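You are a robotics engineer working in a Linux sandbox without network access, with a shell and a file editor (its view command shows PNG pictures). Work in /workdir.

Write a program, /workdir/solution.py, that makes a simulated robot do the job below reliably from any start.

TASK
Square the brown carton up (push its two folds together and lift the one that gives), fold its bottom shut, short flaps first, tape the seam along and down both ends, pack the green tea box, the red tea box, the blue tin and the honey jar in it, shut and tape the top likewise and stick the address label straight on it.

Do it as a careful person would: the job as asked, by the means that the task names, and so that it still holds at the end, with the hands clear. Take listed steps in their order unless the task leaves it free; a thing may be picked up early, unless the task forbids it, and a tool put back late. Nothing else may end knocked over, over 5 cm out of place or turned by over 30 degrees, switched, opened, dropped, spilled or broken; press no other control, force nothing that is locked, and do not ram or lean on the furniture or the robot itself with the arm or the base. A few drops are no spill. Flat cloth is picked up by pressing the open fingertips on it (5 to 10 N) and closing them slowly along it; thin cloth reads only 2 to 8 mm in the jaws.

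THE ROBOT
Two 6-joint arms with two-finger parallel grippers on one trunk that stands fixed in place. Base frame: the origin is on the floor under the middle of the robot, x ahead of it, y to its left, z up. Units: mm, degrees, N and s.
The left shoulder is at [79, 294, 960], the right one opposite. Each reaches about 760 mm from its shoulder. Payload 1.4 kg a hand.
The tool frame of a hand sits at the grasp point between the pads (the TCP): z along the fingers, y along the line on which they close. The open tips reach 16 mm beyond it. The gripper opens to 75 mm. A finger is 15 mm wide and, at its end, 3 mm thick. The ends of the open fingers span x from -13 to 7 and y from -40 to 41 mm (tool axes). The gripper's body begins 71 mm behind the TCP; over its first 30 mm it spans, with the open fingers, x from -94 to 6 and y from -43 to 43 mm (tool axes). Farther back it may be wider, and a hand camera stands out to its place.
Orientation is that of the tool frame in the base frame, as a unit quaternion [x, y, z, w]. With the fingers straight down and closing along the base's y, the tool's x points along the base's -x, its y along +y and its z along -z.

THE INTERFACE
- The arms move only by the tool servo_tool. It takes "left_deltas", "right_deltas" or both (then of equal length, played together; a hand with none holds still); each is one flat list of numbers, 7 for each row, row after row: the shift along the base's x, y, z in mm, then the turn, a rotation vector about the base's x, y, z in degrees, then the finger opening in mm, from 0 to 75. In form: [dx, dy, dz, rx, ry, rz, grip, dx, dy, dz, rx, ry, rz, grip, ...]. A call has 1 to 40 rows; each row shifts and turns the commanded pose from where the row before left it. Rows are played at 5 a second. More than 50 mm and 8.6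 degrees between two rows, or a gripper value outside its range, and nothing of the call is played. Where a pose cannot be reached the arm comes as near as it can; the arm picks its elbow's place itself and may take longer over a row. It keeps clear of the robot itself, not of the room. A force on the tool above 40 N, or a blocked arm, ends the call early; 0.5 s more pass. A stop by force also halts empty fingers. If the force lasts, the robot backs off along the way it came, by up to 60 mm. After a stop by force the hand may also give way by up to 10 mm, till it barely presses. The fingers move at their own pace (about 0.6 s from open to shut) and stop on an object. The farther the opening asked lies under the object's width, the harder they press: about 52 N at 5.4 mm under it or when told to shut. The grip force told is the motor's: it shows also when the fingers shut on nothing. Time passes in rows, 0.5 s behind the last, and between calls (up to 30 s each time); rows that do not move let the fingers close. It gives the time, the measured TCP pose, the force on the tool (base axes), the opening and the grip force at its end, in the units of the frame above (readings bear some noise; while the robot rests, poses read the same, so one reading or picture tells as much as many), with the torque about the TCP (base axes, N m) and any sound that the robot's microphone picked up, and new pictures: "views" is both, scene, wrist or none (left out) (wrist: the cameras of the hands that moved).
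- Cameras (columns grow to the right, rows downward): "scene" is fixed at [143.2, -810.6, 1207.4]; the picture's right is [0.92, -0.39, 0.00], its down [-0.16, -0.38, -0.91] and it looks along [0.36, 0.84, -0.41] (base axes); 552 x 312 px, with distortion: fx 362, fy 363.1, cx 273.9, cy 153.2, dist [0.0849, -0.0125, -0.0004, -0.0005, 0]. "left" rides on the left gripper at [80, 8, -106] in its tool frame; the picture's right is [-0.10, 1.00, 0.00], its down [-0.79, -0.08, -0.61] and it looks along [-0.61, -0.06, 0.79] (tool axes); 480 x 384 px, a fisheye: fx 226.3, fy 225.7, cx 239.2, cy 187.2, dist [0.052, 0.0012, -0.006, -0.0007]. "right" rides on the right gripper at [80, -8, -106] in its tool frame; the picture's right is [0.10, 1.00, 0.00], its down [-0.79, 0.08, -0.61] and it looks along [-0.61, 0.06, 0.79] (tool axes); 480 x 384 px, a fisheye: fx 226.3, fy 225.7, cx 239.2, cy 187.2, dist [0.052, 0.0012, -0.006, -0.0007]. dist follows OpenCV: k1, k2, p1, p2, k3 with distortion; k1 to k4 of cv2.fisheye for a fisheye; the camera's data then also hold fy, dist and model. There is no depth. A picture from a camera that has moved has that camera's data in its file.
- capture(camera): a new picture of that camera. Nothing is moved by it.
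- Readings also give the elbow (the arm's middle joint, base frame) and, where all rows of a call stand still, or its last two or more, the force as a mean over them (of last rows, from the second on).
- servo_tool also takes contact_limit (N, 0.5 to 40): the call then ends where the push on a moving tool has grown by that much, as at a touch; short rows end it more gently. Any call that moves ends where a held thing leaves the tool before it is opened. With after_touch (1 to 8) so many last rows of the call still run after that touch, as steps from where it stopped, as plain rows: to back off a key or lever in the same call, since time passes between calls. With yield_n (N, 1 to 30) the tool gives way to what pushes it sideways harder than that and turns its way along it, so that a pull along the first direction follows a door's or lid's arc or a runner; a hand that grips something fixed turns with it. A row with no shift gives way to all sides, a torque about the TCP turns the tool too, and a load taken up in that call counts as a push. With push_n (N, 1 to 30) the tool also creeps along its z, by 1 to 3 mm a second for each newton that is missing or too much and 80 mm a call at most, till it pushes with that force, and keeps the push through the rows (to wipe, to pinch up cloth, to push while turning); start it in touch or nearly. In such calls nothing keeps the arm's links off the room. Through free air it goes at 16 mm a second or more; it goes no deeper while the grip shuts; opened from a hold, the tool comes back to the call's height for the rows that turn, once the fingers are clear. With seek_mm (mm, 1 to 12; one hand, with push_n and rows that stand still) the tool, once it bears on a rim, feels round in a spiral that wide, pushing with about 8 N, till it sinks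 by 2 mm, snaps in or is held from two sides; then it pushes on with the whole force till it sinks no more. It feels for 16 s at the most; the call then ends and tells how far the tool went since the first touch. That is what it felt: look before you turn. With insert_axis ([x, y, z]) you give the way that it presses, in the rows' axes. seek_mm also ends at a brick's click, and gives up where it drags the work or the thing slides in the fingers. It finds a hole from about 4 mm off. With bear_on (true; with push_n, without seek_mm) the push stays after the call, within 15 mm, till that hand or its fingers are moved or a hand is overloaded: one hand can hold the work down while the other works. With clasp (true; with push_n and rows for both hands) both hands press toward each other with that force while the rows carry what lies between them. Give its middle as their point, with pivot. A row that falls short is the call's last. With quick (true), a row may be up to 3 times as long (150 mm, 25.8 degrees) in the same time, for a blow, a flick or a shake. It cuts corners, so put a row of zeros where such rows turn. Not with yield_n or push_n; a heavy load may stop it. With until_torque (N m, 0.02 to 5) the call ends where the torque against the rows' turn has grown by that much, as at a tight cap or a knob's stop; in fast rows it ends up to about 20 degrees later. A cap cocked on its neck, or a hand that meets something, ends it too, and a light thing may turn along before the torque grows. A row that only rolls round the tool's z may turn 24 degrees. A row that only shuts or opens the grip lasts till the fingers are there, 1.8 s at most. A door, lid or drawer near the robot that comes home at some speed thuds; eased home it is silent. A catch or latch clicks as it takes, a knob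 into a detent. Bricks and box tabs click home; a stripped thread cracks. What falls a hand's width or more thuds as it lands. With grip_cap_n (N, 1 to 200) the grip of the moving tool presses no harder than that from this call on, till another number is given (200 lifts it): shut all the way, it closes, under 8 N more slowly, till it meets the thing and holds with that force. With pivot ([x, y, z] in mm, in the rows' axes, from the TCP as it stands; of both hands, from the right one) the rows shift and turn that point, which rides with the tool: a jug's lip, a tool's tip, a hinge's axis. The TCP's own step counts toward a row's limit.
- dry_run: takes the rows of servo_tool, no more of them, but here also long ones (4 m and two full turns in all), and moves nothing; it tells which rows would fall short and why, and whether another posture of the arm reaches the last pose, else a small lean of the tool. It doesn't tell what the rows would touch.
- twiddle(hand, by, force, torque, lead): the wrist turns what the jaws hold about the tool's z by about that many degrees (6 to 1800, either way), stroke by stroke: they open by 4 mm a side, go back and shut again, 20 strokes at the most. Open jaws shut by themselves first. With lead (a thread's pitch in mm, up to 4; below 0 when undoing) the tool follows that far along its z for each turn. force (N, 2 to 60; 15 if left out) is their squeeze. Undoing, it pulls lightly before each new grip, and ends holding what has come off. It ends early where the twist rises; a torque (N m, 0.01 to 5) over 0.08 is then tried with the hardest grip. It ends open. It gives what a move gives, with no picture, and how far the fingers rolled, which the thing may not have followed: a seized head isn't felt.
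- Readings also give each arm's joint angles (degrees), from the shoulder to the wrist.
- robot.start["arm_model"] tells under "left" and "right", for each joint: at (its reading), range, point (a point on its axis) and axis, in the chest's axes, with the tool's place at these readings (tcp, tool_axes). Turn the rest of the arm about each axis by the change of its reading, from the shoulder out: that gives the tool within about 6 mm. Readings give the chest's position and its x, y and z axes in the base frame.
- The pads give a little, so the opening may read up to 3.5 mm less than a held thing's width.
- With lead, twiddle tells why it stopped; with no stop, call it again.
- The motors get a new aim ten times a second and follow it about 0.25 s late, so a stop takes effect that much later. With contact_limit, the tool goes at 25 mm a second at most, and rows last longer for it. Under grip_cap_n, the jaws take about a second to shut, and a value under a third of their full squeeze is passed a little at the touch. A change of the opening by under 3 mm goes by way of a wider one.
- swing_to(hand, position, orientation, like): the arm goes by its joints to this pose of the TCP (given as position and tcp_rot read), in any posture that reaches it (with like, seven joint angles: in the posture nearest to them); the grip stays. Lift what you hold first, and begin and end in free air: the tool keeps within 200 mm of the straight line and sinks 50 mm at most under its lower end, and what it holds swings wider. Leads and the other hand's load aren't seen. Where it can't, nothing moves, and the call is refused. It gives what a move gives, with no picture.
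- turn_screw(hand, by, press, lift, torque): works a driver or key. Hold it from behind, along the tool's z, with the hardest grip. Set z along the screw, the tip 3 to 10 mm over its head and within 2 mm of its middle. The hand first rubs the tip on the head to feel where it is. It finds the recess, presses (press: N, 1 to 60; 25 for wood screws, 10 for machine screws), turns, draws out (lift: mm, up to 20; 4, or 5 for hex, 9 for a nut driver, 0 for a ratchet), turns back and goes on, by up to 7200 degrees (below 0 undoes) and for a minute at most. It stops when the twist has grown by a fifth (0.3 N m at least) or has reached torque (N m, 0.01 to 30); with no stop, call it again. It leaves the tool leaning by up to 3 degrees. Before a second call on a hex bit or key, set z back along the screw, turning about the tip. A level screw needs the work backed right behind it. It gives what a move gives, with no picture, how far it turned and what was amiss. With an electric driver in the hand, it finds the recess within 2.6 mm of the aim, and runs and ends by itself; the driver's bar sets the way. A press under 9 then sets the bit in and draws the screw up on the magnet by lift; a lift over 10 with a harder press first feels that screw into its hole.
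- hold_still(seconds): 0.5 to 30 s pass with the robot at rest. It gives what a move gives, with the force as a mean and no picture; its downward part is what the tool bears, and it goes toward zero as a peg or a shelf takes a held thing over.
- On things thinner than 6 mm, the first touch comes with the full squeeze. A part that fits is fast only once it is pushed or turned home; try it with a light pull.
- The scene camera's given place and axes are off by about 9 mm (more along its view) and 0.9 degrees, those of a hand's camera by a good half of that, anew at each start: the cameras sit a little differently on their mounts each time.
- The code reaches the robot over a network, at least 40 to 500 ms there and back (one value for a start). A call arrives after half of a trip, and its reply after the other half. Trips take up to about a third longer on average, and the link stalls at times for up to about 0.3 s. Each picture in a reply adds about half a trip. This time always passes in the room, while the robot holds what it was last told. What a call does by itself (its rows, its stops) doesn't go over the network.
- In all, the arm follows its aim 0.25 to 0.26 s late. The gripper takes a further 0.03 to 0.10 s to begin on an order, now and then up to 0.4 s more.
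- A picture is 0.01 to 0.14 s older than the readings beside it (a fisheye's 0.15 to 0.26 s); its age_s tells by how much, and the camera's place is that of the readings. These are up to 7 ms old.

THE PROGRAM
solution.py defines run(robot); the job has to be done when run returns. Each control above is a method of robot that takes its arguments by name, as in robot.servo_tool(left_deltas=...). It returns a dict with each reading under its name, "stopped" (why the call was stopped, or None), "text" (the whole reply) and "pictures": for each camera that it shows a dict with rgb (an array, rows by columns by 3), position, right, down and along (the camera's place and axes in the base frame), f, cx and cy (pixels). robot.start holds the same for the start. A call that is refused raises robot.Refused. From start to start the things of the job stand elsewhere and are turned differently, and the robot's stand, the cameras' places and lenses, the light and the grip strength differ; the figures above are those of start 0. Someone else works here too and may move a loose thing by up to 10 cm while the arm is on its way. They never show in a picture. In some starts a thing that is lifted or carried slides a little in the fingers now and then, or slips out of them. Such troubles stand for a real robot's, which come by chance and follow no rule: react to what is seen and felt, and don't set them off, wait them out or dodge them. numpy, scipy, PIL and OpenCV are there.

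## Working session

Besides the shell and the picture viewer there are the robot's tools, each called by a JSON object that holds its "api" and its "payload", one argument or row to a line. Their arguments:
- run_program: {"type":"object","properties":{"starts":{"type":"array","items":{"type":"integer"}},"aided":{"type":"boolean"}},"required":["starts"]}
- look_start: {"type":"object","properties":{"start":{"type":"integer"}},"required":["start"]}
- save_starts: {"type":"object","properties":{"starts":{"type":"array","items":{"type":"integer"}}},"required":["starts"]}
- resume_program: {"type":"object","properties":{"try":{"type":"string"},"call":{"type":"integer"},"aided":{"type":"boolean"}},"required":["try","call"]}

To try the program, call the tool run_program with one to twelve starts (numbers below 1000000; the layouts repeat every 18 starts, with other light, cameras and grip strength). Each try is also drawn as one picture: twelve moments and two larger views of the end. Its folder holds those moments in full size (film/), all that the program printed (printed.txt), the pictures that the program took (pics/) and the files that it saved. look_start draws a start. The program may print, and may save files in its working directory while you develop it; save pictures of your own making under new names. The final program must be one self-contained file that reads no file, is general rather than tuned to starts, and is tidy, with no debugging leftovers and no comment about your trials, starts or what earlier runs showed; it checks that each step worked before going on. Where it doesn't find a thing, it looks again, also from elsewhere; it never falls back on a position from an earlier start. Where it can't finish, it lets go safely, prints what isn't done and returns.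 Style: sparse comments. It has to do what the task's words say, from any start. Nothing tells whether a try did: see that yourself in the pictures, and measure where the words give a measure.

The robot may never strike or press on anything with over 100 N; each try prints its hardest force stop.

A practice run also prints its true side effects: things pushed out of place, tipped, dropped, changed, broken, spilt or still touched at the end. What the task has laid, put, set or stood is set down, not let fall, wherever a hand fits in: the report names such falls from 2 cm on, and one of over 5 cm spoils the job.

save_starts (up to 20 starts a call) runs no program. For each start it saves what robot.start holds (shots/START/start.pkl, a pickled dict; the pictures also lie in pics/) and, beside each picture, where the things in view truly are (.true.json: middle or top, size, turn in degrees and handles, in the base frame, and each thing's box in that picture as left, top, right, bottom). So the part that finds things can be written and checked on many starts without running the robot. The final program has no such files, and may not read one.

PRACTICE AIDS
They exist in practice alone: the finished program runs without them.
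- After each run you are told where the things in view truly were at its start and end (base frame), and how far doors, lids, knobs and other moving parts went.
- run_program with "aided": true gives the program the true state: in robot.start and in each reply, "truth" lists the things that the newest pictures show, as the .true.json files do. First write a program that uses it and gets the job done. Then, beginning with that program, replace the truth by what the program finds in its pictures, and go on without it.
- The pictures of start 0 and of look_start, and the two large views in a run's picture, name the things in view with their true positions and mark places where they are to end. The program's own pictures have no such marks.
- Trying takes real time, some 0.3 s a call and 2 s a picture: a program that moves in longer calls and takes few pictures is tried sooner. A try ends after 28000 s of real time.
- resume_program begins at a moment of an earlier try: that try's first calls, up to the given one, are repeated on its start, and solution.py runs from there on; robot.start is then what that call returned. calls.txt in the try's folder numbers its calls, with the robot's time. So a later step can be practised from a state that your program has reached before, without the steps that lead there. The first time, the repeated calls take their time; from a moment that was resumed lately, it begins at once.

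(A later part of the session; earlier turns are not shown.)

```bash
cd /workdir && ls && wc -l src/*.py
```

```text
__pycache__
cal.pkl
cal1.py
cal2.py
cal3.py
data
ed.py
exp
fake.py
go.py
last
layouts.pkl
lib.py
mk
mont.py
old
pics
pv
runs
shots
solution.py
src
start0
sum
survey.pkl
sv.py
t.py
t2.py
t3.py
v
   115 src/body.py
   203 src/cam.py
   344 src/carton.py
   123 src/dev.py
   190 src/find.py
    50 src/job.py
   118 src/kin.py
   164 src/pack.py
   253 src/rig.py
   169 src/rig0.py
   150 src/shape.py
   176 src/tape.py
  2055 total
```

```bash
cd /workdir && cat src/kin.py src/body.py src/shape.py
```

```text
import copy
from contextlib import suppress

import cv2
import numpy as np
from scipy.ndimage import gaussian_filter1d
from scipy.spatial.transform import Rotation as Rot

HANDS = ('left', 'right')
SIDE = {'left': 1.0, 'right': -1.0}
X, Y, Z = np.eye(3)


def unit(v):
    v = np.asarray(v, float)
    return v / np.linalg.norm(v)


def turn(axis, deg):
    K = np.cross(np.eye(3), unit(axis))
    a = np.radians(deg)[..., None, None]
    return np.eye(3) + np.sin(a) * K + (1.0 - np.cos(a)) * (K @ K)


def rotvec(R):
    return Rot.from_matrix(R).as_rotvec(degrees=True)


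def from_rotvec(v):
    return Rot.from_rotvec(v, degrees=True).as_matrix()


def sd(deg):
    return np.sin(np.radians(deg))


def cd(deg):
    return np.cos(np.radians(deg))


def pose(p=(0, 0, 0), R=np.eye(3)):
    T = np.zeros(np.broadcast_shapes(np.shape(p)[:-1], np.shape(R)[:-2]) + (4, 4))
    T[..., :3, :3], T[..., :3, 3], T[..., 3, 3] = R, p, 1.0
    return T


def spun(axis, deg):
    return pose(R=turn(axis, deg))


def inv(T):
    return np.linalg.inv(T)


def at(T, p):
    return np.asarray(p, float) @ T[:3, :3].T + T[:3, 3]


def heading(v):
    return np.degrees(np.arctan2(v[1], v[0]))


def axes(z, x):
    """Axes with the given z, and x as near to the given one as may be."""
    z = unit(z)
    x = unit(np.asarray(x, float) - z * np.dot(x, z))
    return np.column_stack([x, np.cross(z, x), z])


def blend(A, B, t):
    return pose(A[:3, 3] + t * (B[:3, 3] - A[:3, 3]), from_rotvec(t * rotvec(B[:3, :3] @ A[:3, :3].T)) @ A[:3, :3])


def wrap(a, period=360.0):
    return (a + period / 2) % period - period / 2


def grid(*ranges):
    return np.stack(np.meshgrid(*ranges, indexing='ij'), -1).reshape(-1, len(ranges)).astype(float)


LOW = np.array([-148.0, -88.0, 20.0, -88.0, 2.0, -118.0])
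HIGH = np.array([173.0, 118.0, 175.0, 88.0, 178.0, 118.0])
STIFFNESS = np.array([80.0, 80.0, 80.0, 10.0, 10.0, 10.0])


def chain(hand, q):
    """Tool pose, and each joint's point and axis, at the six joint angles."""
    s = SIDE[hand]
    q = np.moveaxis(np.asarray(q, float), -1, 0)
    R = turn(Z, -s * q[0])
    p1 = np.array([60.0, 300.0 * s, 960.0]) + 0.0 * R[..., 0]
    p2 = p1 + 20.0 * R[..., 0]
    p3 = p2 + 264.0 * (R @ turn(Y, q[1]))[..., 2]
    p4 = p3 + 252.2 * (R @ turn(Y, q[1] + q[2] - 13.76))[..., 2]
    R4 = R @ turn(Y, q[1] + q[2] + q[3])
    p5 = p4 + 74.0 * R4[..., 2]
    R5 = R4 @ turn(X, -s * (q[4] - 90.0))
    R6 = R5 @ turn(Z, -s * q[5])
    return (pose(p5 + R6 @ [44.0, 0.0, 166.2], R6), np.stack([p1, p2, p3, p4, p5, p5], -2),
            np.stack([-s * R[..., 2], R[..., 1], R[..., 1], R[..., 1], -s * R4[..., 0], -s * R5[..., 2]], -2))


def joints(hand, T):
    """Joint angles for a tool pose and their least margin in degrees (below 0: out of reach)."""
    s = SIDE[hand]
    w = np.moveaxis(T[..., :3, :] @ [-44.0, 0.0, -166.2, 1.0] - [60.0, 300.0 * s, 960.0], -1, 0)
    az = heading(w)
    M = turn(Z, -az) @ T[..., :3, :3]
    pitch = wrap(heading([M[..., 2, 2], M[..., 0, 2]]) - 135.0) + 135.0
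    side = np.degrees(np.arcsin(np.clip(-M[..., 1, 2], -1, 1)))
    roll = heading([M[..., 1, 1], M[..., 1, 0]])
    r, h = np.hypot(w[0], w[1]) - 20.0 - 74.0 * sd(pitch), w[2] - 74.0 * cd(pitch)
    c = (r * r + h * h - 264.0 ** 2 - 252.2 ** 2) / (2 * 264.0 * 252.2)
    bend = np.degrees(np.arccos(np.clip(c, -1, 1)))
    q2, q3 = heading([h, r]) - heading([264.0 + 252.2 * cd(bend), 252.2 * sd(bend)]), bend + 13.76
    q = np.stack([-s * az, q2, q3, pitch - q2 - q3, 90.0 - s * side, -s * roll], -1)
    return q, np.minimum(q - LOW, HIGH - q).min(-1) - 100.0 * np.maximum(0.0, c - 1.0)


TABLE = 740.0
TIP = np.array([-3.0, 0.0, 16.0])
FINGER = np.array([(2, 14.5, 1.6), (-8, 14.5, 1.6), (3, 3, 3), (-19, 3, 3), (1, -11, 4.5), (-15, -11, 4.5),
                   (-31, -11, 4.5), (0, -27, 7), (-22, -27, 7), (-43, -27, 7), (-5, -45, 12), (-32, -45, 12),
                   (-57, -45, 12), (-5, -61, 12), (-42, -62, 12), (-80, -62, 12)])
PALM = np.array([(x, y, -79, 14) for x in (-8, -44, -80) for y in (-30, 0, 30)]
                + [(-44, 0, -112, 30), (-44, 0, -150, 32), (-44, 0, -188, 34), (-80, 0, -105, 16),
                   (0, 0, -126, 10), (25, 0, -124, 11), (52, 0, -122, 12), (82, 0, -116, 22)], float)
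RADII = np.concatenate([FINGER[:, 2], FINGER[:, 2], PALM[:, 3], [42, 44, 36, 36, 40, 45, 55, 45, 45, 45, 48]])
ROOM = np.concatenate([np.tile(np.clip(0.14 * (16 - FINGER[:, 1]), 2, 12), 2), np.full(len(PALM), 14), np.full(11, 20)])
HAND = 2 * len(FINGER) + len(PALM)
UPPER = np.arange(len(RADII) - 4, len(RADII))
LENS = {h: pose([79.4, 7.9 * s, -106.1], axes([-0.61, -0.06 * s, 0.79], [-0.1 * s, 1, 0])) for h, s in SIDE.items()}
TIPS = np.r_[:4, len(FINGER):len(FINGER) + 4]


def box(T, lo, hi):
    lo, hi = np.array(lo, float), np.array(hi, float)
    return inv(T @ pose((lo + hi) / 2)), np.abs(hi - lo) / 2


def gaps(P, boxes):
    """Distance of each point from the nearest box; one with two half sizes is round."""
    flat = P.reshape(-1, 3).T
    best = np.full(flat.shape[1], 1e3)
    for T, half in boxes:
        p = np.abs(T[:3, :3] @ flat + T[:3, 3:])
        d = (p if len(half) == 3 else np.array([np.hypot(p[0], p[1]), p[2]])) - half[:, None]
        best = np.minimum(best, np.sqrt((np.maximum(d, 0) ** 2).sum(0)) + np.minimum(d.max(0), 0))
    return best.reshape(P.shape[:-1])


def apart(P, Q, radii):
    square = (P * P).sum(-1)[..., None] + (Q * Q).sum(-1)[..., None, :] - 2 * P @ np.swapaxes(Q, -1, -2)
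    return (np.sqrt(np.abs(square)) - radii).min(-1)


STAND = box(np.eye(4), [-300, -420, 788], [168, 420, 860])
MAST = box(np.eye(4), [-100, -40, 0], [0, 40, 2000])
TOP = box(np.eye(4), [0, -2000, 0], [2000, 2000, TABLE])
USUAL = np.r_[0, 0.15, np.zeros(12), -1.3, 0, -0.95, 0]
DOUBT = np.r_[0.25, 0.25, 0.3, 2.3, 1.3, 2.1, 4.3, 3.5, 4.6, 0.35, 0.45, 0.3, 10.0, 2.3, 1.5, 0.13, 0.3, 0.2]


class Arm:
    """Geometry of one arm. Joint angles are as read; poses are as they truly are."""

    def __init__(self, hand):
        self.hand = hand
        self.state, self.gain = USUAL, np.array([0.975, 1.0, 1.04], np.float32)
        self.hold()

    @property
    def state(self):
        return self.errors

    @state.setter
    def state(self, errors):
        foot = pose([60.0, 300.0 * SIDE[self.hand], 900.0])
        self.errors, self.offset = errors, errors[:6]
        self.mount = pose(errors[6:9], from_rotvec(errors[9:12]))
        self.base = foot @ pose(errors[12:15], from_rotvec(errors[15:18])) @ inv(foot)

    def hold(self, balls=np.zeros((0, 4)), weight=0.0, centre=(0, 0, 0)):
        self.held, self.weight, self.centre = np.array(balls, float), weight, centre
        self.radii = np.concatenate([RADII, self.held[:, 3]])
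        self.room = np.concatenate([ROOM, np.full(len(balls), 10.0)])

    def sag(self, q):
        """What the gears give, unread, under the hand and its load."""
        return 0.1 * (self.give(q, -11.0 * Z, (-35, 0, -122)) + self.give(q, -self.weight * Z, self.centre))

    def tool(self, q):
        return self.base @ chain(self.hand, q + self.offset + self.sag(q))[0]

    def solve(self, T):
        q, margin = joints(self.hand, inv(self.base) @ T)
        q = q - self.offset
        return q, np.minimum(np.minimum(q - LOW, HIGH - q).min(-1), margin + 5.0)

    def give(self, q, force, point):
        """How far the joints must be aimed past q to put this force on a point of the tool."""
        T, P, A = chain(self.hand, q + self.offset)
        arms = (T[..., :3, :3] @ np.asarray(point, float)[..., None])[..., 0] + T[..., :3, 3]
        torque = (A * np.cross(arms[..., None, :] - P, np.asarray(force, float)[..., None, :])).sum(-1)
        return np.degrees(torque / 1000.0 / STIFFNESS)

    def balls(self, q, grip):
        T, P, A = chain(self.hand, q + self.offset)
        fingers = [np.column_stack([FINGER[:, 0], s * (grip / 2 + FINGER[:, 2]), FINGER[:, 1]]) for s in (1, -1)]
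        place = lambda p: p @ np.swapaxes(T[..., :3, :3], -1, -2) + T[..., None, :3, 3]
        _, p2, p3, p4, p5, _ = np.moveaxis(P, -2, 0)
        links = ([p5 + 65.0 * SIDE[self.hand] * A[..., 4, :]] + [p4 + t * (p3 - p4) for t in np.linspace(0, 1, 6)]
                 + [p3 + t * (p2 - p3) for t in (0.25, 0.5, 0.75, 1.0)])
        return at(self.base, np.concatenate([place(np.vstack(fingers + [PALM[:, :3]])), np.stack(links, -2),
                                             place(self.held[:, :3])], -2))

    def clearance(self, q, grip, boxes, touched=(), other=None, wanted=None):
        """Least gap round the arm as a share of what is wanted; the fingertips may meet the touched boxes."""
        P = self.balls(q, grip)
        gap = gaps(P, touched)
        gap[..., TIPS] = 1e3
        gap = np.minimum(gap, gaps(P, boxes))
        free = np.r_[:HAND, len(RADII):len(self.radii)]
        gap[..., free] = np.minimum(gap[..., free], apart(P[..., free, :], P[..., UPPER, :], RADII[UPPER] + 6.0))
        if other is not None:
            gap = np.minimum(gap, apart(P, *other) - 10.0)
        return ((gap - self.radii) / (wanted or self.room)).min(-1)

    def leeway(self, q, grip):
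        """Like clearance, for the gap that the robot itself reckons it has to its stand."""
        P = at(inv(self.base), self.balls(q - self.offset, grip))[..., :len(RADII), :]
        return (gaps(P, [STAND]) - RADII).min(-1) / 8.0


TEAL, CARD, GREEN, RED, GOLD, BLUE, WHITE, DARK, TAPE = range(9)


class Prism:
    """A convex prism along its own z; colour is that of its ends, or None where they are not looked for."""

    def __init__(self, outline, low, high, colour):
        p = np.array(outline, float)
        along = np.roll(p, -1, 0) - p
        size = np.linalg.norm(along, axis=1)
        out = np.column_stack([along[:, 1], -along[:, 0], 0 * size]) / size[:, None]
        self.low, self.high, self.colour = low, high, colour
        self.corners = np.vstack([np.column_stack([p, z + 0 * size]) for z in (low, high)])
        self.normals = np.vstack([out, -Z, Z])
        self.levels = (self.corners @ self.normals.T).max(0)
        spots = [(k, (i + 0.5) / n) for k, n in enumerate(np.ceil(size / 14.0).astype(int)) for i in range(n)]
        self.rim = np.array([(*(p[k] + t * along[k]), 0.0) for k, t in spots])
        self.out = out[[k for k, _ in spots]]

    def box(self, T):
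        frame, half = box(T, self.corners.min(0), self.corners.max(0))
        return frame, half[len(self.corners) > 8:]

    def cast(self, origin, rays):
        """Distance along each ray to the prism."""
        slope = rays @ self.normals.T
        slope[np.abs(slope) < 1e-9] = 1e-9
        t = (self.levels - self.normals @ origin) / slope
        near, far = np.where(slope < 0, t, -np.inf).max(-1), np.where(slope > 0, t, np.inf).min(-1)
        return np.where((near < far) & (near > 0), near, np.inf)


def slab(lo, hi, colour=None):
    return Prism([(lo[0], lo[1]), (hi[0], lo[1]), (hi[0], hi[1]), (lo[0], hi[1])], lo[2], hi[2], colour)


def drum(centre, radius, low, high, colour=None):
    a = np.arange(0, 360, 20)
    return Prism(centre + radius / cd(10) * np.column_stack([cd(a), sd(a)]), low, high, colour)


GOODS = ('green tea box', 'red tea box', 'blue tin', 'honey jar')
SHAPES = {
    'green tea box': [slab((-42.5, -26, 0), (42.5, 26, 40), GREEN)],
    'red tea box': [slab((-42.5, -26, 0), (42.5, 26, 40), RED)],
    'blue tin': [drum((0, 0), 28.5, 0, 39.5, GOLD)],
    'honey jar': [drum((0, 0), 23, 0, 30), drum((0, 0), 21.5, 30, 40.5, GOLD)],
    'label feeder': [slab((-60, -49, 0), (60, 59.5, 73.5), DARK), slab((-38.5, -83.3, 74.5), (38.5, 32, 75), WHITE)],
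    'label': [slab((-57, -38, -0.5), (57, 38, 0), WHITE)],
    'tape gun': [slab((-153, -27.5, 11), (-23, -7.5, 45), RED), drum((36, 8), 54, 0, 53, TAPE),
                 drum((36, 8), 36.5, 53, 54, RED), drum((141.5, -50.5), 12, 0, 54, DARK), slab((85, -45, 0), (138, 0, 5))],
    'leaflet': [slab((-210, 0, -120), (210, 322, 0), WHITE)],
}


class Thing:
    """Something on the table; its state is x, y, z and heading."""

    def __init__(self, name, state):
        self.name, self.state = name, np.array(state, float)

    def changed(self, state):
        twin = copy.copy(self)
        twin.state = np.array(state, float)
        return twin

    @property
    def T(self):
        return pose(self.state[:3], turn(Z, self.state[3]))

    def parts(self):
        T = self.T @ spun(X, 54.5) if self.name == 'leaflet' else self.T
        return [(T, prism) for prism in SHAPES[self.name]]

    def boxes(self):
        return [prism.box(T) for T, prism in self.parts()]


LENGTH, WIDTH, HEIGHT, BOARD, FLAP = 220.0, 150.0, 101.5, 3.5, 75.8
RIGHT, BACK, LEFT, FRONT = range(4)
SKEW, NEAR, FAR = 4, slice(5, 9), slice(9, 13)
CREASES = [HEIGHT / 2 - BOARD, HEIGHT / 2] * 2
WALLS = [slab((-n / 2 - 1, -c, -BOARD / 2), (n / 2 + 1, c, BOARD / 2), CARD) for n, c in zip([WIDTH, LENGTH] * 2, CREASES)]
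FLAPS = [slab((2.8 - n / 2, 0, -BOARD / 2), (n / 2 - 2.8, FLAP, BOARD / 2), CARD) for n in [WIDTH, LENGTH] * 4]


class Carton(Thing):
    """T lies in the middle, with x along the length and z toward the end being worked on; roll turns it about x.

    The state goes on with the angle between the walls and those of the four near and the four far flaps.
    """

    def __init__(self, x, y, yaw):
        super().__init__('carton', [x, y, TABLE + 6.2, yaw, 2.1] + [0.0] * 8)
        self.roll = 90.0

    @property
    def T(self):
        return super().T @ spun(X, self.roll)

    def wall(self, k):
        skew = self.state[SKEW]
        side = pose(WIDTH / 2 * turn(Z, skew)[:, 0]) if k % 2 else pose(LENGTH / 2 * X, turn(Z, skew - 180.0))
        return spun(Z, 180.0 * (k // 2)) @ side @ pose(BOARD / 2 * Y)

    def hinge(self, k, angle=None):
        """Frame of flap k in the carton: x along its crease, y out of the carton, z toward its edge."""
        angle = self.state[5 + k] if angle is None else angle
        return self.wall(k % 4) @ spun(Y, 180.0 * (k // 4)) @ pose(CREASES[k % 4] * Z, turn(X, angle))

    def parts(self):
        frames = np.array([self.hinge(k) for k in range(8)] + [self.wall(k) for k in range(4)])
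        return list(zip(self.T @ frames @ spun(X, 90.0), FLAPS + WALLS))

    def folded(self, angles):
        state = self.state.copy()
        for k, angle in angles.items():
            state[5 + k] = angle
        return self.changed(state)

    def sheared(self, skew):
        """The same carton with its front wall left where it is."""
        state = self.state.copy()
        state[:3] = at(self.T, WIDTH / 2 * (turn(Z, skew) - turn(Z, state[SKEW]))[:, 0])
        state[SKEW] = skew
        return self.changed(state)

    def reversed(self):
        """The same carton, told from its other end."""
        order = np.array([RIGHT, FRONT, LEFT, BACK])
        twin = self.changed([*self.state[:SKEW], 180.0 - self.state[SKEW], *self.state[FAR][order], *self.state[NEAR][order]])
        twin.roll = wrap(self.roll + 180.0)
        return twin

    @property
    def closed(self):
        return self.state[FAR].min() > 80.0

    @property
    def place(self):
        return np.array([*self.state[[0, 1, 3]], self.roll])

    def placed(self, x, y, yaw, roll):
        """The same carton resting on the table elsewhere."""
        twin = self.changed([x, y, 0.0, yaw, *self.state[SKEW:]])
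        twin.roll = roll
        twin.state[2] = TABLE - min(at(T, prism.corners)[:, 2].min() for T, prism in twin.parts())
        return twin
```

```bash
cd /workdir && cat src/cam.py src/rig.py
```

```text
CARD_RGB = np.array([160.0, 127.0, 89.0])
FINGER_RGB = np.array([1.083, 1.0, 0.9])
COLOURS = {  # hue, its half range, least and most saturation, least and most brightness
    TEAL: (180, 60, 0.025, 0.3, 45, 210),
    CARD: (-57, 13, 0.27, 0.56, 28, 300),
    GREEN: (-135, 27, 0.13, 2.0, 20, 300),
    RED: (-8, 22, 0.22, 2.0, 30, 300),
    GOLD: (-84, 19, 0.2, 2.0, 85, 300),
    BLUE: (125, 28, 0.17, 2.0, 12, 150),
    WHITE: (0, 999, -1.0, 0.17, 165, 300),
    DARK: (0, 999, -1.0, 0.12, 1, 88),
    TAPE: (-63, 14, 0.55, 2.0, 35, 300),
}


def likeness(rgb, colour):
    hue, half, pale, deep, dim, bright = COLOURS[colour]
    r, g, b = np.moveaxis(np.log(rgb + 10.0), -1, 0)
    tint, depth, light = heading([r - g, b - g]), np.hypot(r - g, b - g), np.log(rgb.max(-1) + 1.0)
    inside = np.min([(half - np.abs(wrap(tint - hue))) / 8.0, (depth - pale) / 0.05, (deep - depth) / 0.05,
                     (light - np.log(dim)) / 0.25, (np.log(bright) - light) / 0.25], 0)
    glare = 0.6 * (rgb.min(-1) > 190) * (colour in (GREEN, RED, GOLD))
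    return np.maximum(np.clip(0.5 + inside, 0, 1), glare).astype(np.float32)


def sample(image, px):
    flat = px.reshape(-1, px.shape[-2], 2).astype(np.float32)
    found = [cv2.remap(image, flat[k:k + 30000], None, cv2.INTER_LINEAR) for k in range(0, len(flat), 30000)]
    return np.concatenate(found).reshape(px.shape[:-1] + image.shape[2:])


class View:
    """A picture from a hand's fisheye; clear marks where it shows something other than the robot."""

    def __init__(self, pic, arm, q, balls, radii):
        self.arm, self.q = arm, q
        self.raw = cv2.GaussianBlur(np.asarray(pic['rgb'], np.float32), (0, 0), 0.6)
        self.f = np.array([pic['f'], pic['fy']], float)
        self.c = np.array([pic['cx'], pic['cy']], float)
        self.k = np.r_[pic['dist'][::-1], 1.0]
        R = Rot.from_matrix(np.column_stack([pic['right'], pic['down'], pic['along']])).as_matrix()
        self.lens = inv(chain(arm.hand, q)[0]) @ pose(pic['position'], R)
        self.T = self.place()
        rows, columns = self.raw.shape[:2]
        px = np.stack(np.meshgrid(np.arange(1.5, columns, 4), np.arange(1.5, rows, 4)), -1)
        way = balls - self.T[:3, 3]
        far = np.linalg.norm(way, axis=1)
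        seen = far > radii + 45.0
        hidden = (self.rays(px) @ way[seen].T > np.sqrt(far[seen] ** 2 - (radii[seen] + 7.0) ** 2)).any(-1)
        clear = ~hidden & (np.linalg.norm(px - self.c, axis=-1) < 1.08 * self.f[0]) & (px[..., 1] < 0.72 * rows)
        clear = cv2.erode(clear.astype(np.float32), None, borderValue=0)
        self.clear = cv2.resize(clear, (columns, rows), interpolation=cv2.INTER_NEAREST)

    def place(self):
        return self.arm.tool(self.q) @ self.lens @ self.arm.mount

    @property
    def rgb(self):
        return self.raw * self.arm.gain

    def project(self, P):
        p = at(inv(self.T), P)
        r = np.hypot(p[..., 0], p[..., 1]) + 1e-9
        a = np.minimum(np.arctan2(r, p[..., 2]), 1.6)
        return p[..., :2] * (a * np.polyval(self.k, a * a) / r)[..., None] * self.f + self.c

    def rays(self, px):
        d = (px - self.c) / self.f
        a = bent = np.linalg.norm(d, axis=-1, keepdims=True) + 1e-9
        for _ in range(6):
            a = bent / np.polyval(self.k, a * a)
        return np.concatenate([d / bent * np.sin(a), np.cos(a)], -1) @ self.T[:3, :3].T

    def rims(self, parts, others, inset):
        """Unhidden points on the rims of the faces turned to the camera, with the directions out of and along
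        the rim, their parts and colours, and whether the same colour lies behind them."""
        eye, found = self.T[:3, 3], [np.zeros((0, 11))]
        for k, (T, prism) in enumerate(parts):
            facing = unit(at(inv(T), eye) - prism.corners.mean(0))[2]
            if prism.colour is not None and abs(facing) > 0.2:
                P = at(T, prism.rim + Z * (prism.high if facing > 0 else prism.low))
                out = prism.out @ T[:3, :3].T
                found.append(np.column_stack([P, out, np.cross(T[:3, 2], out), np.full((len(P), 2), (k, prism.colour))]))
        P, out, along, tags = np.split(np.vstack(found), [3, 6, 9], 1)
        part, colour = tags.T.astype(int)
        rays = P + np.array([0.0, -inset, inset])[:, None, None] * out - eye
        far = np.linalg.norm(rays, axis=-1)
        depth = np.array([prism.cast(at(inv(T), eye), rays / far[..., None] @ T[:3, :3]) for T, prism in [*parts, *others]])
        met = np.array([prism.colour for _, prism in [*parts, *others]])[depth.argmin(0)]
        behind, own = depth.min(0) - far, depth.argmin(0) == part
        alike = np.isfinite(behind[2]) & (met[2] == colour) & ~own[2]
        keep = (behind[0] > -1.5) & own[1] & (behind[2] > np.where(alike, 8.0, -12.0))
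        return [a[keep] for a in (P, out, along, part, colour, alike)]

    def edges(self, parts, others, reach):
        """For rim points of the parts, the edge that the picture shows within reach pixels."""
        rims = self.rims(parts, others, 3.0)
        shown = sample(self.clear, self.project(rims[0])) > 0.9 if len(rims[0]) else []
        P, out, along, part, colour, alike = [a[shown] for a in rims]
        px = self.project(P)
        normal = (self.project(P + along) - px)[:, ::-1] * [1, -1]
        normal *= np.sign(((self.project(P + out) - px) * normal).sum(1))[:, None] / (np.hypot(*normal.T)[:, None] + 1e-9)
        if not len(P):
            return P, px, normal, part, np.zeros(0, bool)
        s = np.arange(-reach - 4.0, reach + 4.1, 0.5)
        rgb = sample(self.rgb, px[:, None] + s[:, None] * normal[:, None])
        slope = gaussian_filter1d(rgb, 1.6, axis=1, order=1)
        slope = np.linalg.norm(slope - 0.6 * slope.mean(-1, keepdims=True), axis=-1)
        like = np.zeros(slope.shape)
        for c in np.unique(colour):
            like[colour == c] = gaussian_filter1d(likeness(rgb[colour == c], c), 2.0, axis=1)
        score = np.sqrt(slope) * np.roll(like, 5, 1) * (1.0 - np.where(alike, 0.2, 0.8)[:, None] * np.roll(like, -6, 1))
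        score *= (slope >= np.roll(slope, 1, 1)) & (slope > np.roll(slope, -1, 1)) & (np.abs(s) <= reach)
        i, k = np.arange(len(P)), (score * (1.0 - 0.5 * (s / reach) ** 2)).argmax(1).clip(1, len(s) - 2)
        a, b, c = slope[i, k - 1], slope[i, k], slope[i, k + 1]
        off = s[k] + 0.25 * np.clip((a - c) / (a - 2 * b + c - 1e-6), -1, 1)
        return P, px + off[:, None] * normal, normal, part, (score[i, k] > 0.6) & (b > 1.8)


def motions(frames, count, step=0.05):
    """How frames move in the base frame with each of count numbers."""
    back = inv(frames(np.zeros(count)))
    return np.array([(frames(step * e) @ back - np.eye(4))[..., :3, :] / step for e in np.eye(count)])


def fit(views, things, spreads, others=(), reaches=(12, 7, 4, 2.5), arms=()):
    """Lays the things' edges on those in the pictures, trimming the named arms too.

    Returns for each thing the share and the number of its rim points in sight that then lie on an edge.
    """
    owners = [*things, *arms]
    spreads = [np.array(s, float) for s in spreads] + [DOUBT] * len(arms)
    free = [np.flatnonzero(s) for s in spreads]
    ends = np.cumsum([0] + [len(f) for f in free])
    means = [t.state.copy() for t in things] + [USUAL] * len(arms)
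    x = np.concatenate([((o.state - m)[f] / s[f]) for o, m, s, f in zip(owners, means, spreads, free)])
    hiding = [part for thing in others for part in thing.parts()]

    def nudged(n, d=0.0):
        state = means[n].copy()
        state[free[n]] += (x[ends[n]:ends[n + 1]] + d) * spreads[n][free[n]]
        owners[n].state = state
        return owners[n]

    for reach in reaches:
        moves = [motions(lambda d: np.array([T for T, _ in nudged(n, d).parts()]), len(free[n]), 0.01) for n in range(len(things))]
        lists = [nudged(n).parts() for n in range(len(things))]
        first = np.cumsum([0] + [len(parts) for parts in lists])
        rows, misses, whose, good = [], [], [], []
        for view in views:
            P, found, normal, part, ok = view.edges(sum(lists, []), hiding, reach)
            px = view.project(P)
            slope = ((view.project(P + np.eye(3)[:, None]) - px) * normal).sum(-1).T
            P = np.column_stack([P, np.ones(len(P))])
            J, owner = np.zeros((len(P), len(x))), np.searchsorted(first, part, 'right') - 1
            for n, move in enumerate(moves):
                m = owner == n
                J[m, ends[n]:ends[n + 1]] = np.einsum('pa,jpab,pb->pj', slope[m], move[:, part[m] - first[n]], P[m])
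            if view.arm in arms:
                n = owners.index(view.arm)
                move = motions(lambda d: nudged(n, d) and view.place(), len(free[n]), 0.01)
                J[:, ends[n]:ends[n + 1]] = -np.einsum('pa,jab,pb->pj', slope, move, P)
                nudged(n)
            rows.append(J), misses.append(((px - found) * normal).sum(1)), whose.append(owner), good.append(ok)
        J, miss, whose, good = map(np.concatenate, (rows, misses, whose, good))
        step = np.zeros(len(x))
        for scale in np.geomspace(reach, 0.25 * reach, 6):
            weight = good / (1.0 + ((miss + J @ step) / scale) ** 2) / (1.0 + 0.25 * reach) ** 2
            step = -np.linalg.solve((J.T * weight) @ J + np.eye(len(x)), (J.T * weight) @ miss + x)
        x += step
        for n in range(len(owners)):
            nudged(n)
        for view in views:
            view.T = view.place()
    close = good & (np.abs(miss + J @ step) < 1.6)
    fit.last = (J, miss + J @ step, good, x, np.concatenate([np.full(len(r), k) for k, r in enumerate(rows)]), whose)
    return [(close[whose == n].sum() / ((whose == n).sum() + 3.0), close[whose == n].sum()) for n in range(len(things))]


def search(views, thing, xs, ys, turns, inset, taken):
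    """Shifts and turns the thing to where its colours best fill its outline, and tells how well they do."""
    shifts = grid(xs, ys, [0.0], turns)
    centre, parts = thing.state[:3], thing.parts()
    R = turn(Z, shifts[:, 3])
    total, count = np.zeros(len(shifts)), np.zeros(len(shifts))
    for view in views:
        P, out, _, _, colour, alike = view.rims(parts, (), inset)
        P, out, colour = [a[~alike][::1 + (~alike).sum() // 50] for a in (P, out, colour)]
        for c in np.unique(colour):
            probes = np.vstack([P[colour == c] + s * inset * out[colour == c] for s in (-1, 1)]) - centre
            image = np.dstack([cv2.GaussianBlur(likeness(view.rgb, c), (0, 0), 1.5), view.clear])
            seen = sample(image, view.project(probes @ np.swapaxes(R, 1, 2) + (centre + shifts[:, :3])[:, None]))
            inner, outer = np.split(seen, 2, 1)
            weight = inner[..., 1] * outer[..., 1] / len(P)
            total += (weight * inner[..., 0] * (1.0 - 0.8 * outer[..., 0])).sum(1)
            count += weight.sum(1)
    score = total / (count + 0.25 + 0.05 * len(views))
    for spot in taken:
        score *= np.linalg.norm(centre[:2] + shifts[:, :2] - spot, axis=1) > 40.0
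    thing.state = thing.state + np.pad(shifts[score.argmax()], (0, len(thing.state) - 4))
    return score.max()


class Failed(Exception):
    """A step did not work and may be tried again."""


class Unfinished(Exception):
    """A step cannot be made good."""


FRICTION = np.array([0.13, 0.35, 0.25, 0.2, 0.2, 0.25])
ATTITUDES = np.array([turn(Z, az) @ turn(Y, 180.0 - lean) @ turn(Z, roll)
                      for lean in range(0, 91, 10)
                      for az in np.linspace(0, 360, max(1, int(34 * sd(lean))), endpoint=False)
                      for roll in range(0, 360, 20)])
POINTING = pose(R=ATTITUDES) @ pose(-TIP)


def other(hand):
    return HANDS[hand == 'left']


def short(value, wanted):
    return np.maximum(0.0, 1.0 - value / wanted)


def strain(margin):
    return 3.0 * short(margin, 9.0) ** 2 + 0.2 * short(margin, 30.0)


def squeeze(room):
    return 3.0 * short(room, 1.0) ** 2 + 0.2 * short(room, 2.0)


class Stance:
    """How a hand is held in a work frame. Called, it gives the joint angles that put a force on the frame's origin."""

    def __init__(self, rig, hand, grip, cost, G, spin=np.zeros(3)):
        self.rig, self.hand, self.grip, self.cost, self.G, self.spin = rig, hand, grip, cost, G, spin
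        self.arm, self.point = rig.arm[hand], inv(G)[:3, 3]

    def __call__(self, frame, force=(0, 0, 0), share=0.0, back=0.0):
        G = pose(R=from_rotvec((np.clip(share, 0, 1) - 0.5) * self.spin)) @ self.G @ pose(-back * Z)
        return self.rig.reach(self.hand, frame @ G, force, self.point)

    def shapes(self, marks):
        return [(self.arm.balls(self.arm.solve(T @ pose(R=from_rotvec(t * self.spin)) @ self.G)[0], self.grip), self.arm.radii)
                for t, (T, _, _) in zip(np.linspace(-0.5, 0.5, len(marks)), marks)]

    def lag(self, frame):
        """How far the hand stays behind the frame, with what the gears give unread."""
        q, aim = self.rig.q[self.hand], self.rig.aim[self.hand]
        return frame[:3, 3] - at(self.arm.tool(q + 0.1 * (q - aim)), self.point)

    def lack(self, frame, *ways):
        """The further force each way which would make up for the lag in these ways."""
        give = np.radians(self.arm.give(self.rig.q[self.hand], ways, self.point))
        return np.linalg.solve(1100.0 * give * STIFFNESS @ give.T + np.eye(len(ways)), ways @ self.lag(frame)).squeeze()

    def approach(self, far, near=None):
        self.rig.travel(self.hand, far, self.grip)
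        self.rig.settle(**{self.hand: far if near is None else near})


class Rig:
    """Moves both arms along joint paths."""

    def __init__(self, robot):
        self.robot = robot
        self.arm = {h: Arm(h) for h in HANDS}
        self.take(robot.start)
        self.sent = dict(self.q)
        self.aim = dict(self.q)
        self.bias = {h: np.zeros(6) for h in HANDS}
        self.drag = {h: np.zeros(6) for h in HANDS}
        self.grip = {h: 75.0 for h in HANDS}
        self.dice = np.random.default_rng(0)

    def take(self, reply):
        self.now = reply
        self.q = {h: np.delete(reply[h + '_joint angles'], 2) for h in HANDS}

    def boxes(self, *without):
        return [STAND, MAST, TOP]

    def tool(self, h):
        return self.arm[h].tool(self.q[h])

    def shape(self, h, q=None):
        return self.arm[h].balls(self.q[h] if q is None else q, self.grip[h]), self.arm[h].radii

    def reach(self, h, T, force=(0, 0, 0), point=(0, 0, 0)):
        q, margin = self.arm[h].solve(T)
        if margin < -1.5:
            raise Failed(f'the {h} arm cannot reach {T[:3, 3].round()}')
        return q + self.arm[h].give(q, force, point) - self.arm[h].sag(q)

    def move(self, step=20.0, grip=None, rest=0, **options):
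        """Takes each named hand through its joint angles or poses; with both, they pass their points together."""
        paths = {h: options.pop(h) for h in HANDS if h in options}
        paths = {h: [self.aim[h]] + [p if np.ndim(p) == 1 else self.reach(h, p)
                                     for p in (path if isinstance(path, list) else [path])] for h, path in paths.items()}
        for h in paths:
            self.grip[h] = float(self.grip[h] if grip is None else grip.get(h, self.grip[h]) if isinstance(grip, dict) else grip)
        rows = []
        for k in range(1, max(map(len, paths.values()))):
            legs = {h: (p[min(k - 1, len(p) - 1)], p[min(k, len(p) - 1)]) for h, p in paths.items()}
            count = 1
            for h, (a, b) in legs.items():
                T = chain(h, np.linspace(a, b, 9))[0]
                way = np.linalg.norm(np.diff(T[:, :3, 3], axis=0), axis=1).max() / step
                spin = np.linalg.norm(rotvec(T[1:, :3, :3] @ np.swapaxes(T[:-1, :3, :3], 1, 2)), axis=1).max() / 6.5
                count = max(count, int(np.ceil(8 * max(way, spin))), int(np.ceil(np.abs(b - a).max() / 8)))
            rows += [{h: a + (b - a) * (i + 1) / count for h, (a, b) in legs.items()} for i in range(count)]
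        rows += rows[-1:] * rest
        views = options.pop('views', 'none')
        for k in range(0, len(rows), 40):
            self.play(rows[k:k + 40], dict(options, views=views if k + 40 >= len(rows) else 'none'))

    def play(self, rows, options):
        for h in rows[0]:
            arm, deltas = self.arm[h], []
            for row in rows:
                self.drag[h] = np.clip(self.drag[h] + 3.0 * (row[h] - self.aim[h]), -FRICTION, FRICTION)
                q = row[h] + self.bias[h] + self.drag[h] + arm.give(row[h], arm.weight * Z, arm.centre)
                q = np.clip(q, LOW, HIGH)
                A, B = chain(h, self.sent[h])[0], chain(h, q)[0]
                deltas += [*(B[:3, 3] - A[:3, 3]), *rotvec(B[:3, :3] @ A[:3, :3].T), self.grip[h]]
                self.aim[h], self.sent[h] = row[h], q
            options[h + '_deltas'] = [float(d) for d in deltas]
        self.take(self.robot.servo_tool(**options))
        if self.now['stopped'] or 'out of reach' in self.now['text']:
            for h in rows[0]:
                self.relax(h)
            raise Failed('a move was cut short')

    def relax(self, h):
        """Aims the arm at where it is."""
        self.aim[h] = self.sent[h] = self.q[h]
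        T = chain(h, self.q[h])[0]
        with suppress(self.robot.Refused):
            self.take(self.robot.swing_to(hand=h, position=T[:3, 3].tolist(), orientation=Rot.from_matrix(T[:3, :3]).as_quat().tolist()))

    def wait(self, seconds):
        self.take(self.robot.hold_still(seconds=seconds))

    def jaws(self, h, grip, **options):
        self.move(grip=grip, rest=2, **{h: self.aim[h]}, **options)
        return self.now[h + '_opening']

    def withdraw(self, *hands, back=30.0):
        """Takes the force off the hands and draws them back along their fingers."""
        self.move(12.0, **{h: [self.q[h], self.tool(h) @ pose(-back * Z)] for h in hands})

    def settle(self, rounds=2, **goals):
        """Trims the aim in free air until the hands are where they should be."""
        goals = {h: g if np.ndim(g) == 1 else self.reach(h, g) for h, g in goals.items()}
        if any(np.abs(q - self.aim[h]).max() > 1e-6 for h, q in goals.items()):
            self.move(step=12.0, **goals)
        for _ in range(rounds):
            off = {h: q for h, q in goals.items()
                   if np.linalg.norm((self.arm[h].tool(q) - self.tool(h))[:3, 3]) > 1.2}
            for h, q in off.items():
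                self.bias[h] = np.clip(self.bias[h] + q - self.q[h], -2.5, 2.5)
                self.aim[h] = self.q[h]
            if off:
                self.move(**off)

    def route(self, h, goal, grip):
        arm, start, rest, boxes = self.arm[h], self.aim[h], self.shape(other(h)), self.boxes()
        room = lambda q: arm.clearance(q, grip, boxes, other=rest, wanted=16.0)
        ends = room(np.array([start, goal]))
        weights = np.array([1.0, 1.0, 0.8, 0.5, 0.4, 0.2])

        def fault(nodes, spacing):
            along = np.concatenate([[0], np.cumsum(np.linalg.norm(np.diff(nodes, axis=0) * weights, axis=1) + 1e-6)])
            s = np.linspace(0, along[-1], int(along[-1] / spacing) + 3)
            q = np.column_stack([np.interp(s, along, column) for column in nodes.T])
            wanted = np.minimum(1.5, np.minimum(ends[0] + 0.08 * s, ends[1] + 0.08 * (along[-1] - s)) - 0.15)
            return max(0.0, ((wanted - room(q)) / np.maximum(wanted, 0.5)).max()), along[-1]

        best = np.linspace(start, goal, 4)
        bad, length = fault(best, 1.2)
        for k in range(900 * (bad > 0)):
            nodes = best.copy() if k % 4 else np.linspace(start, goal, 4)
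            noise = self.dice.normal(size=(2, 6)) * self.dice.integers(0, 2, (2, 1)) + self.dice.normal(size=6) * (k % 3 == 0)
            nodes[1:3] = np.clip(nodes[1:3] + noise * self.dice.choice([2.0, 5.0, 12.0]) / np.sqrt(weights), LOW + 3, HIGH - 3)
            rough = fault(nodes, 8.0)
            if 200 * rough[0] + rough[1] < 200 * bad + length:
                fine = fault(nodes, 1.2)
                if 200 * fine[0] + fine[1] < 200 * bad + length:
                    best, (bad, length) = nodes, fine
            if bad == 0 and k > 60:
                break
        if bad > 0.8:
            raise Failed(f'the {h} arm finds no free way')
        return list(best[1:])

    def travel(self, h, goal, grip=None, **options):
        goal = goal if np.ndim(goal) == 1 else self.reach(h, goal)
        grip = self.grip[h] if grip is None else grip
        if grip < self.grip[h] - 8.0:
            self.move(grip=grip, **{h: self.aim[h]})
        self.move(**{h: self.route(h, goal, grip)}, **{'step': 32.0, **options}, grip=grip)

    def stance(self, h, marks, grip, choices=POINTING, liking=lambda R: 0.0, rivals=None, swing=False, without=('carton',)):
        """The best of the choices (tool poses in a work frame) for passing marks of (frame, force, touched boxes).

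        With swing, the tool may be turned about the frame's origin, and go on turning on the way.
        """
        arm, boxes = self.arm[h], self.boxes(*without)

        def costs(G, spin, keep):
            cost = liking(G[:, :3, :3]) + (np.linalg.norm(spin, axis=1) / 120.0) ** 2
            solved, margins, point = [], [], inv(G)[:, :3, 3]
            for t, (T, force, _) in zip(np.linspace(-0.5, 0.5, len(marks)), marks):
                q, margin = arm.solve(T @ pose(R=from_rotvec(t * spin)) @ G)
                aimed = q + arm.give(q, force, point) if np.any(force) and len(G) < 1000 else q
                margins.append(np.minimum(margin, np.minimum(aimed - LOW, HIGH - aimed).min(-1) + 2))
                solved.append((q, aimed))
            cost += strain(np.min(margins, 0)) + 20.0 * np.any(np.abs(np.diff([q for q, _ in solved], axis=0)) > 130, axis=(0, 2))
            order = np.argsort(cost)[:keep]
            room = np.full(len(order), 9.0)
            for k in np.roll(np.arange(len(marks)), 1):
                (q, aimed), rival = solved[k], rivals and rivals[min(k, len(rivals) - 1)]
                room = np.minimum(room, arm.clearance(q[order], grip, boxes, marks[k][2], rival))
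                room = np.minimum(room, arm.leeway(aimed[order], grip))
                if aimed is not q and rival:
                    room = np.minimum(room, arm.clearance(aimed[order], grip, [], other=rival) + 1.0)
                total = cost[order] + squeeze(room)
                alive = np.argsort(total)[:max(40, len(order) // 3)]
                order, room, total = order[alive], room[alive], total[alive]
            return total[:8], G[order[:8]], spin[order[:8]]

        cost, G, spin = costs(choices, np.zeros((len(choices), 3)), 1200)
        for spread in (8.0, 6.0, 5.0, 4.0, 2.0) * swing:
            noise = self.dice.normal(size=(2, 15 * len(G), 3)) * spread
            noise[:, :len(G)] = 0
            cost, G, spin = costs(pose(R=from_rotvec(noise[0])) @ np.tile(G, (15, 1, 1)), np.tile(spin, (15, 1)) + 2 * noise[1], 120)
        return Stance(self, h, grip, cost[0], G[0], spin[0])

    def vantage(self, h, target, distance=280.0, towards=Z):
        """Joint angles from which the hand's camera has the target in the clear part of its picture."""
        arm = self.arm[h]
        sights = pose(target, ATTITUDES[ATTITUDES[:, 2, 2] < -0.4])
        spans = np.array([0.7, 0.85, 1.0, 1.2])
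        eyes = np.concatenate([sights @ pose(-distance * span * Z) for span in spans])
        q, margin = arm.solve(eyes @ spun(X, -21.0) @ inv(LENS[h]))
        cost = (4.0 * (1.0 + eyes[:, :3, 2] @ unit(towards)) + np.repeat(np.abs(spans - 1.0), len(sights))
                + 5.0 * short(margin, 6.0) + np.abs(q - self.aim[h]).max(1) / 250.0)
        order = np.argsort(cost)[:1500]
        room = arm.clearance(q[order], self.grip[h], self.boxes(), other=self.shape(other(h)), wanted=18.0)
        return q[order[np.argmin(cost[order] + 12.0 * short(room, 2.0))]]
```

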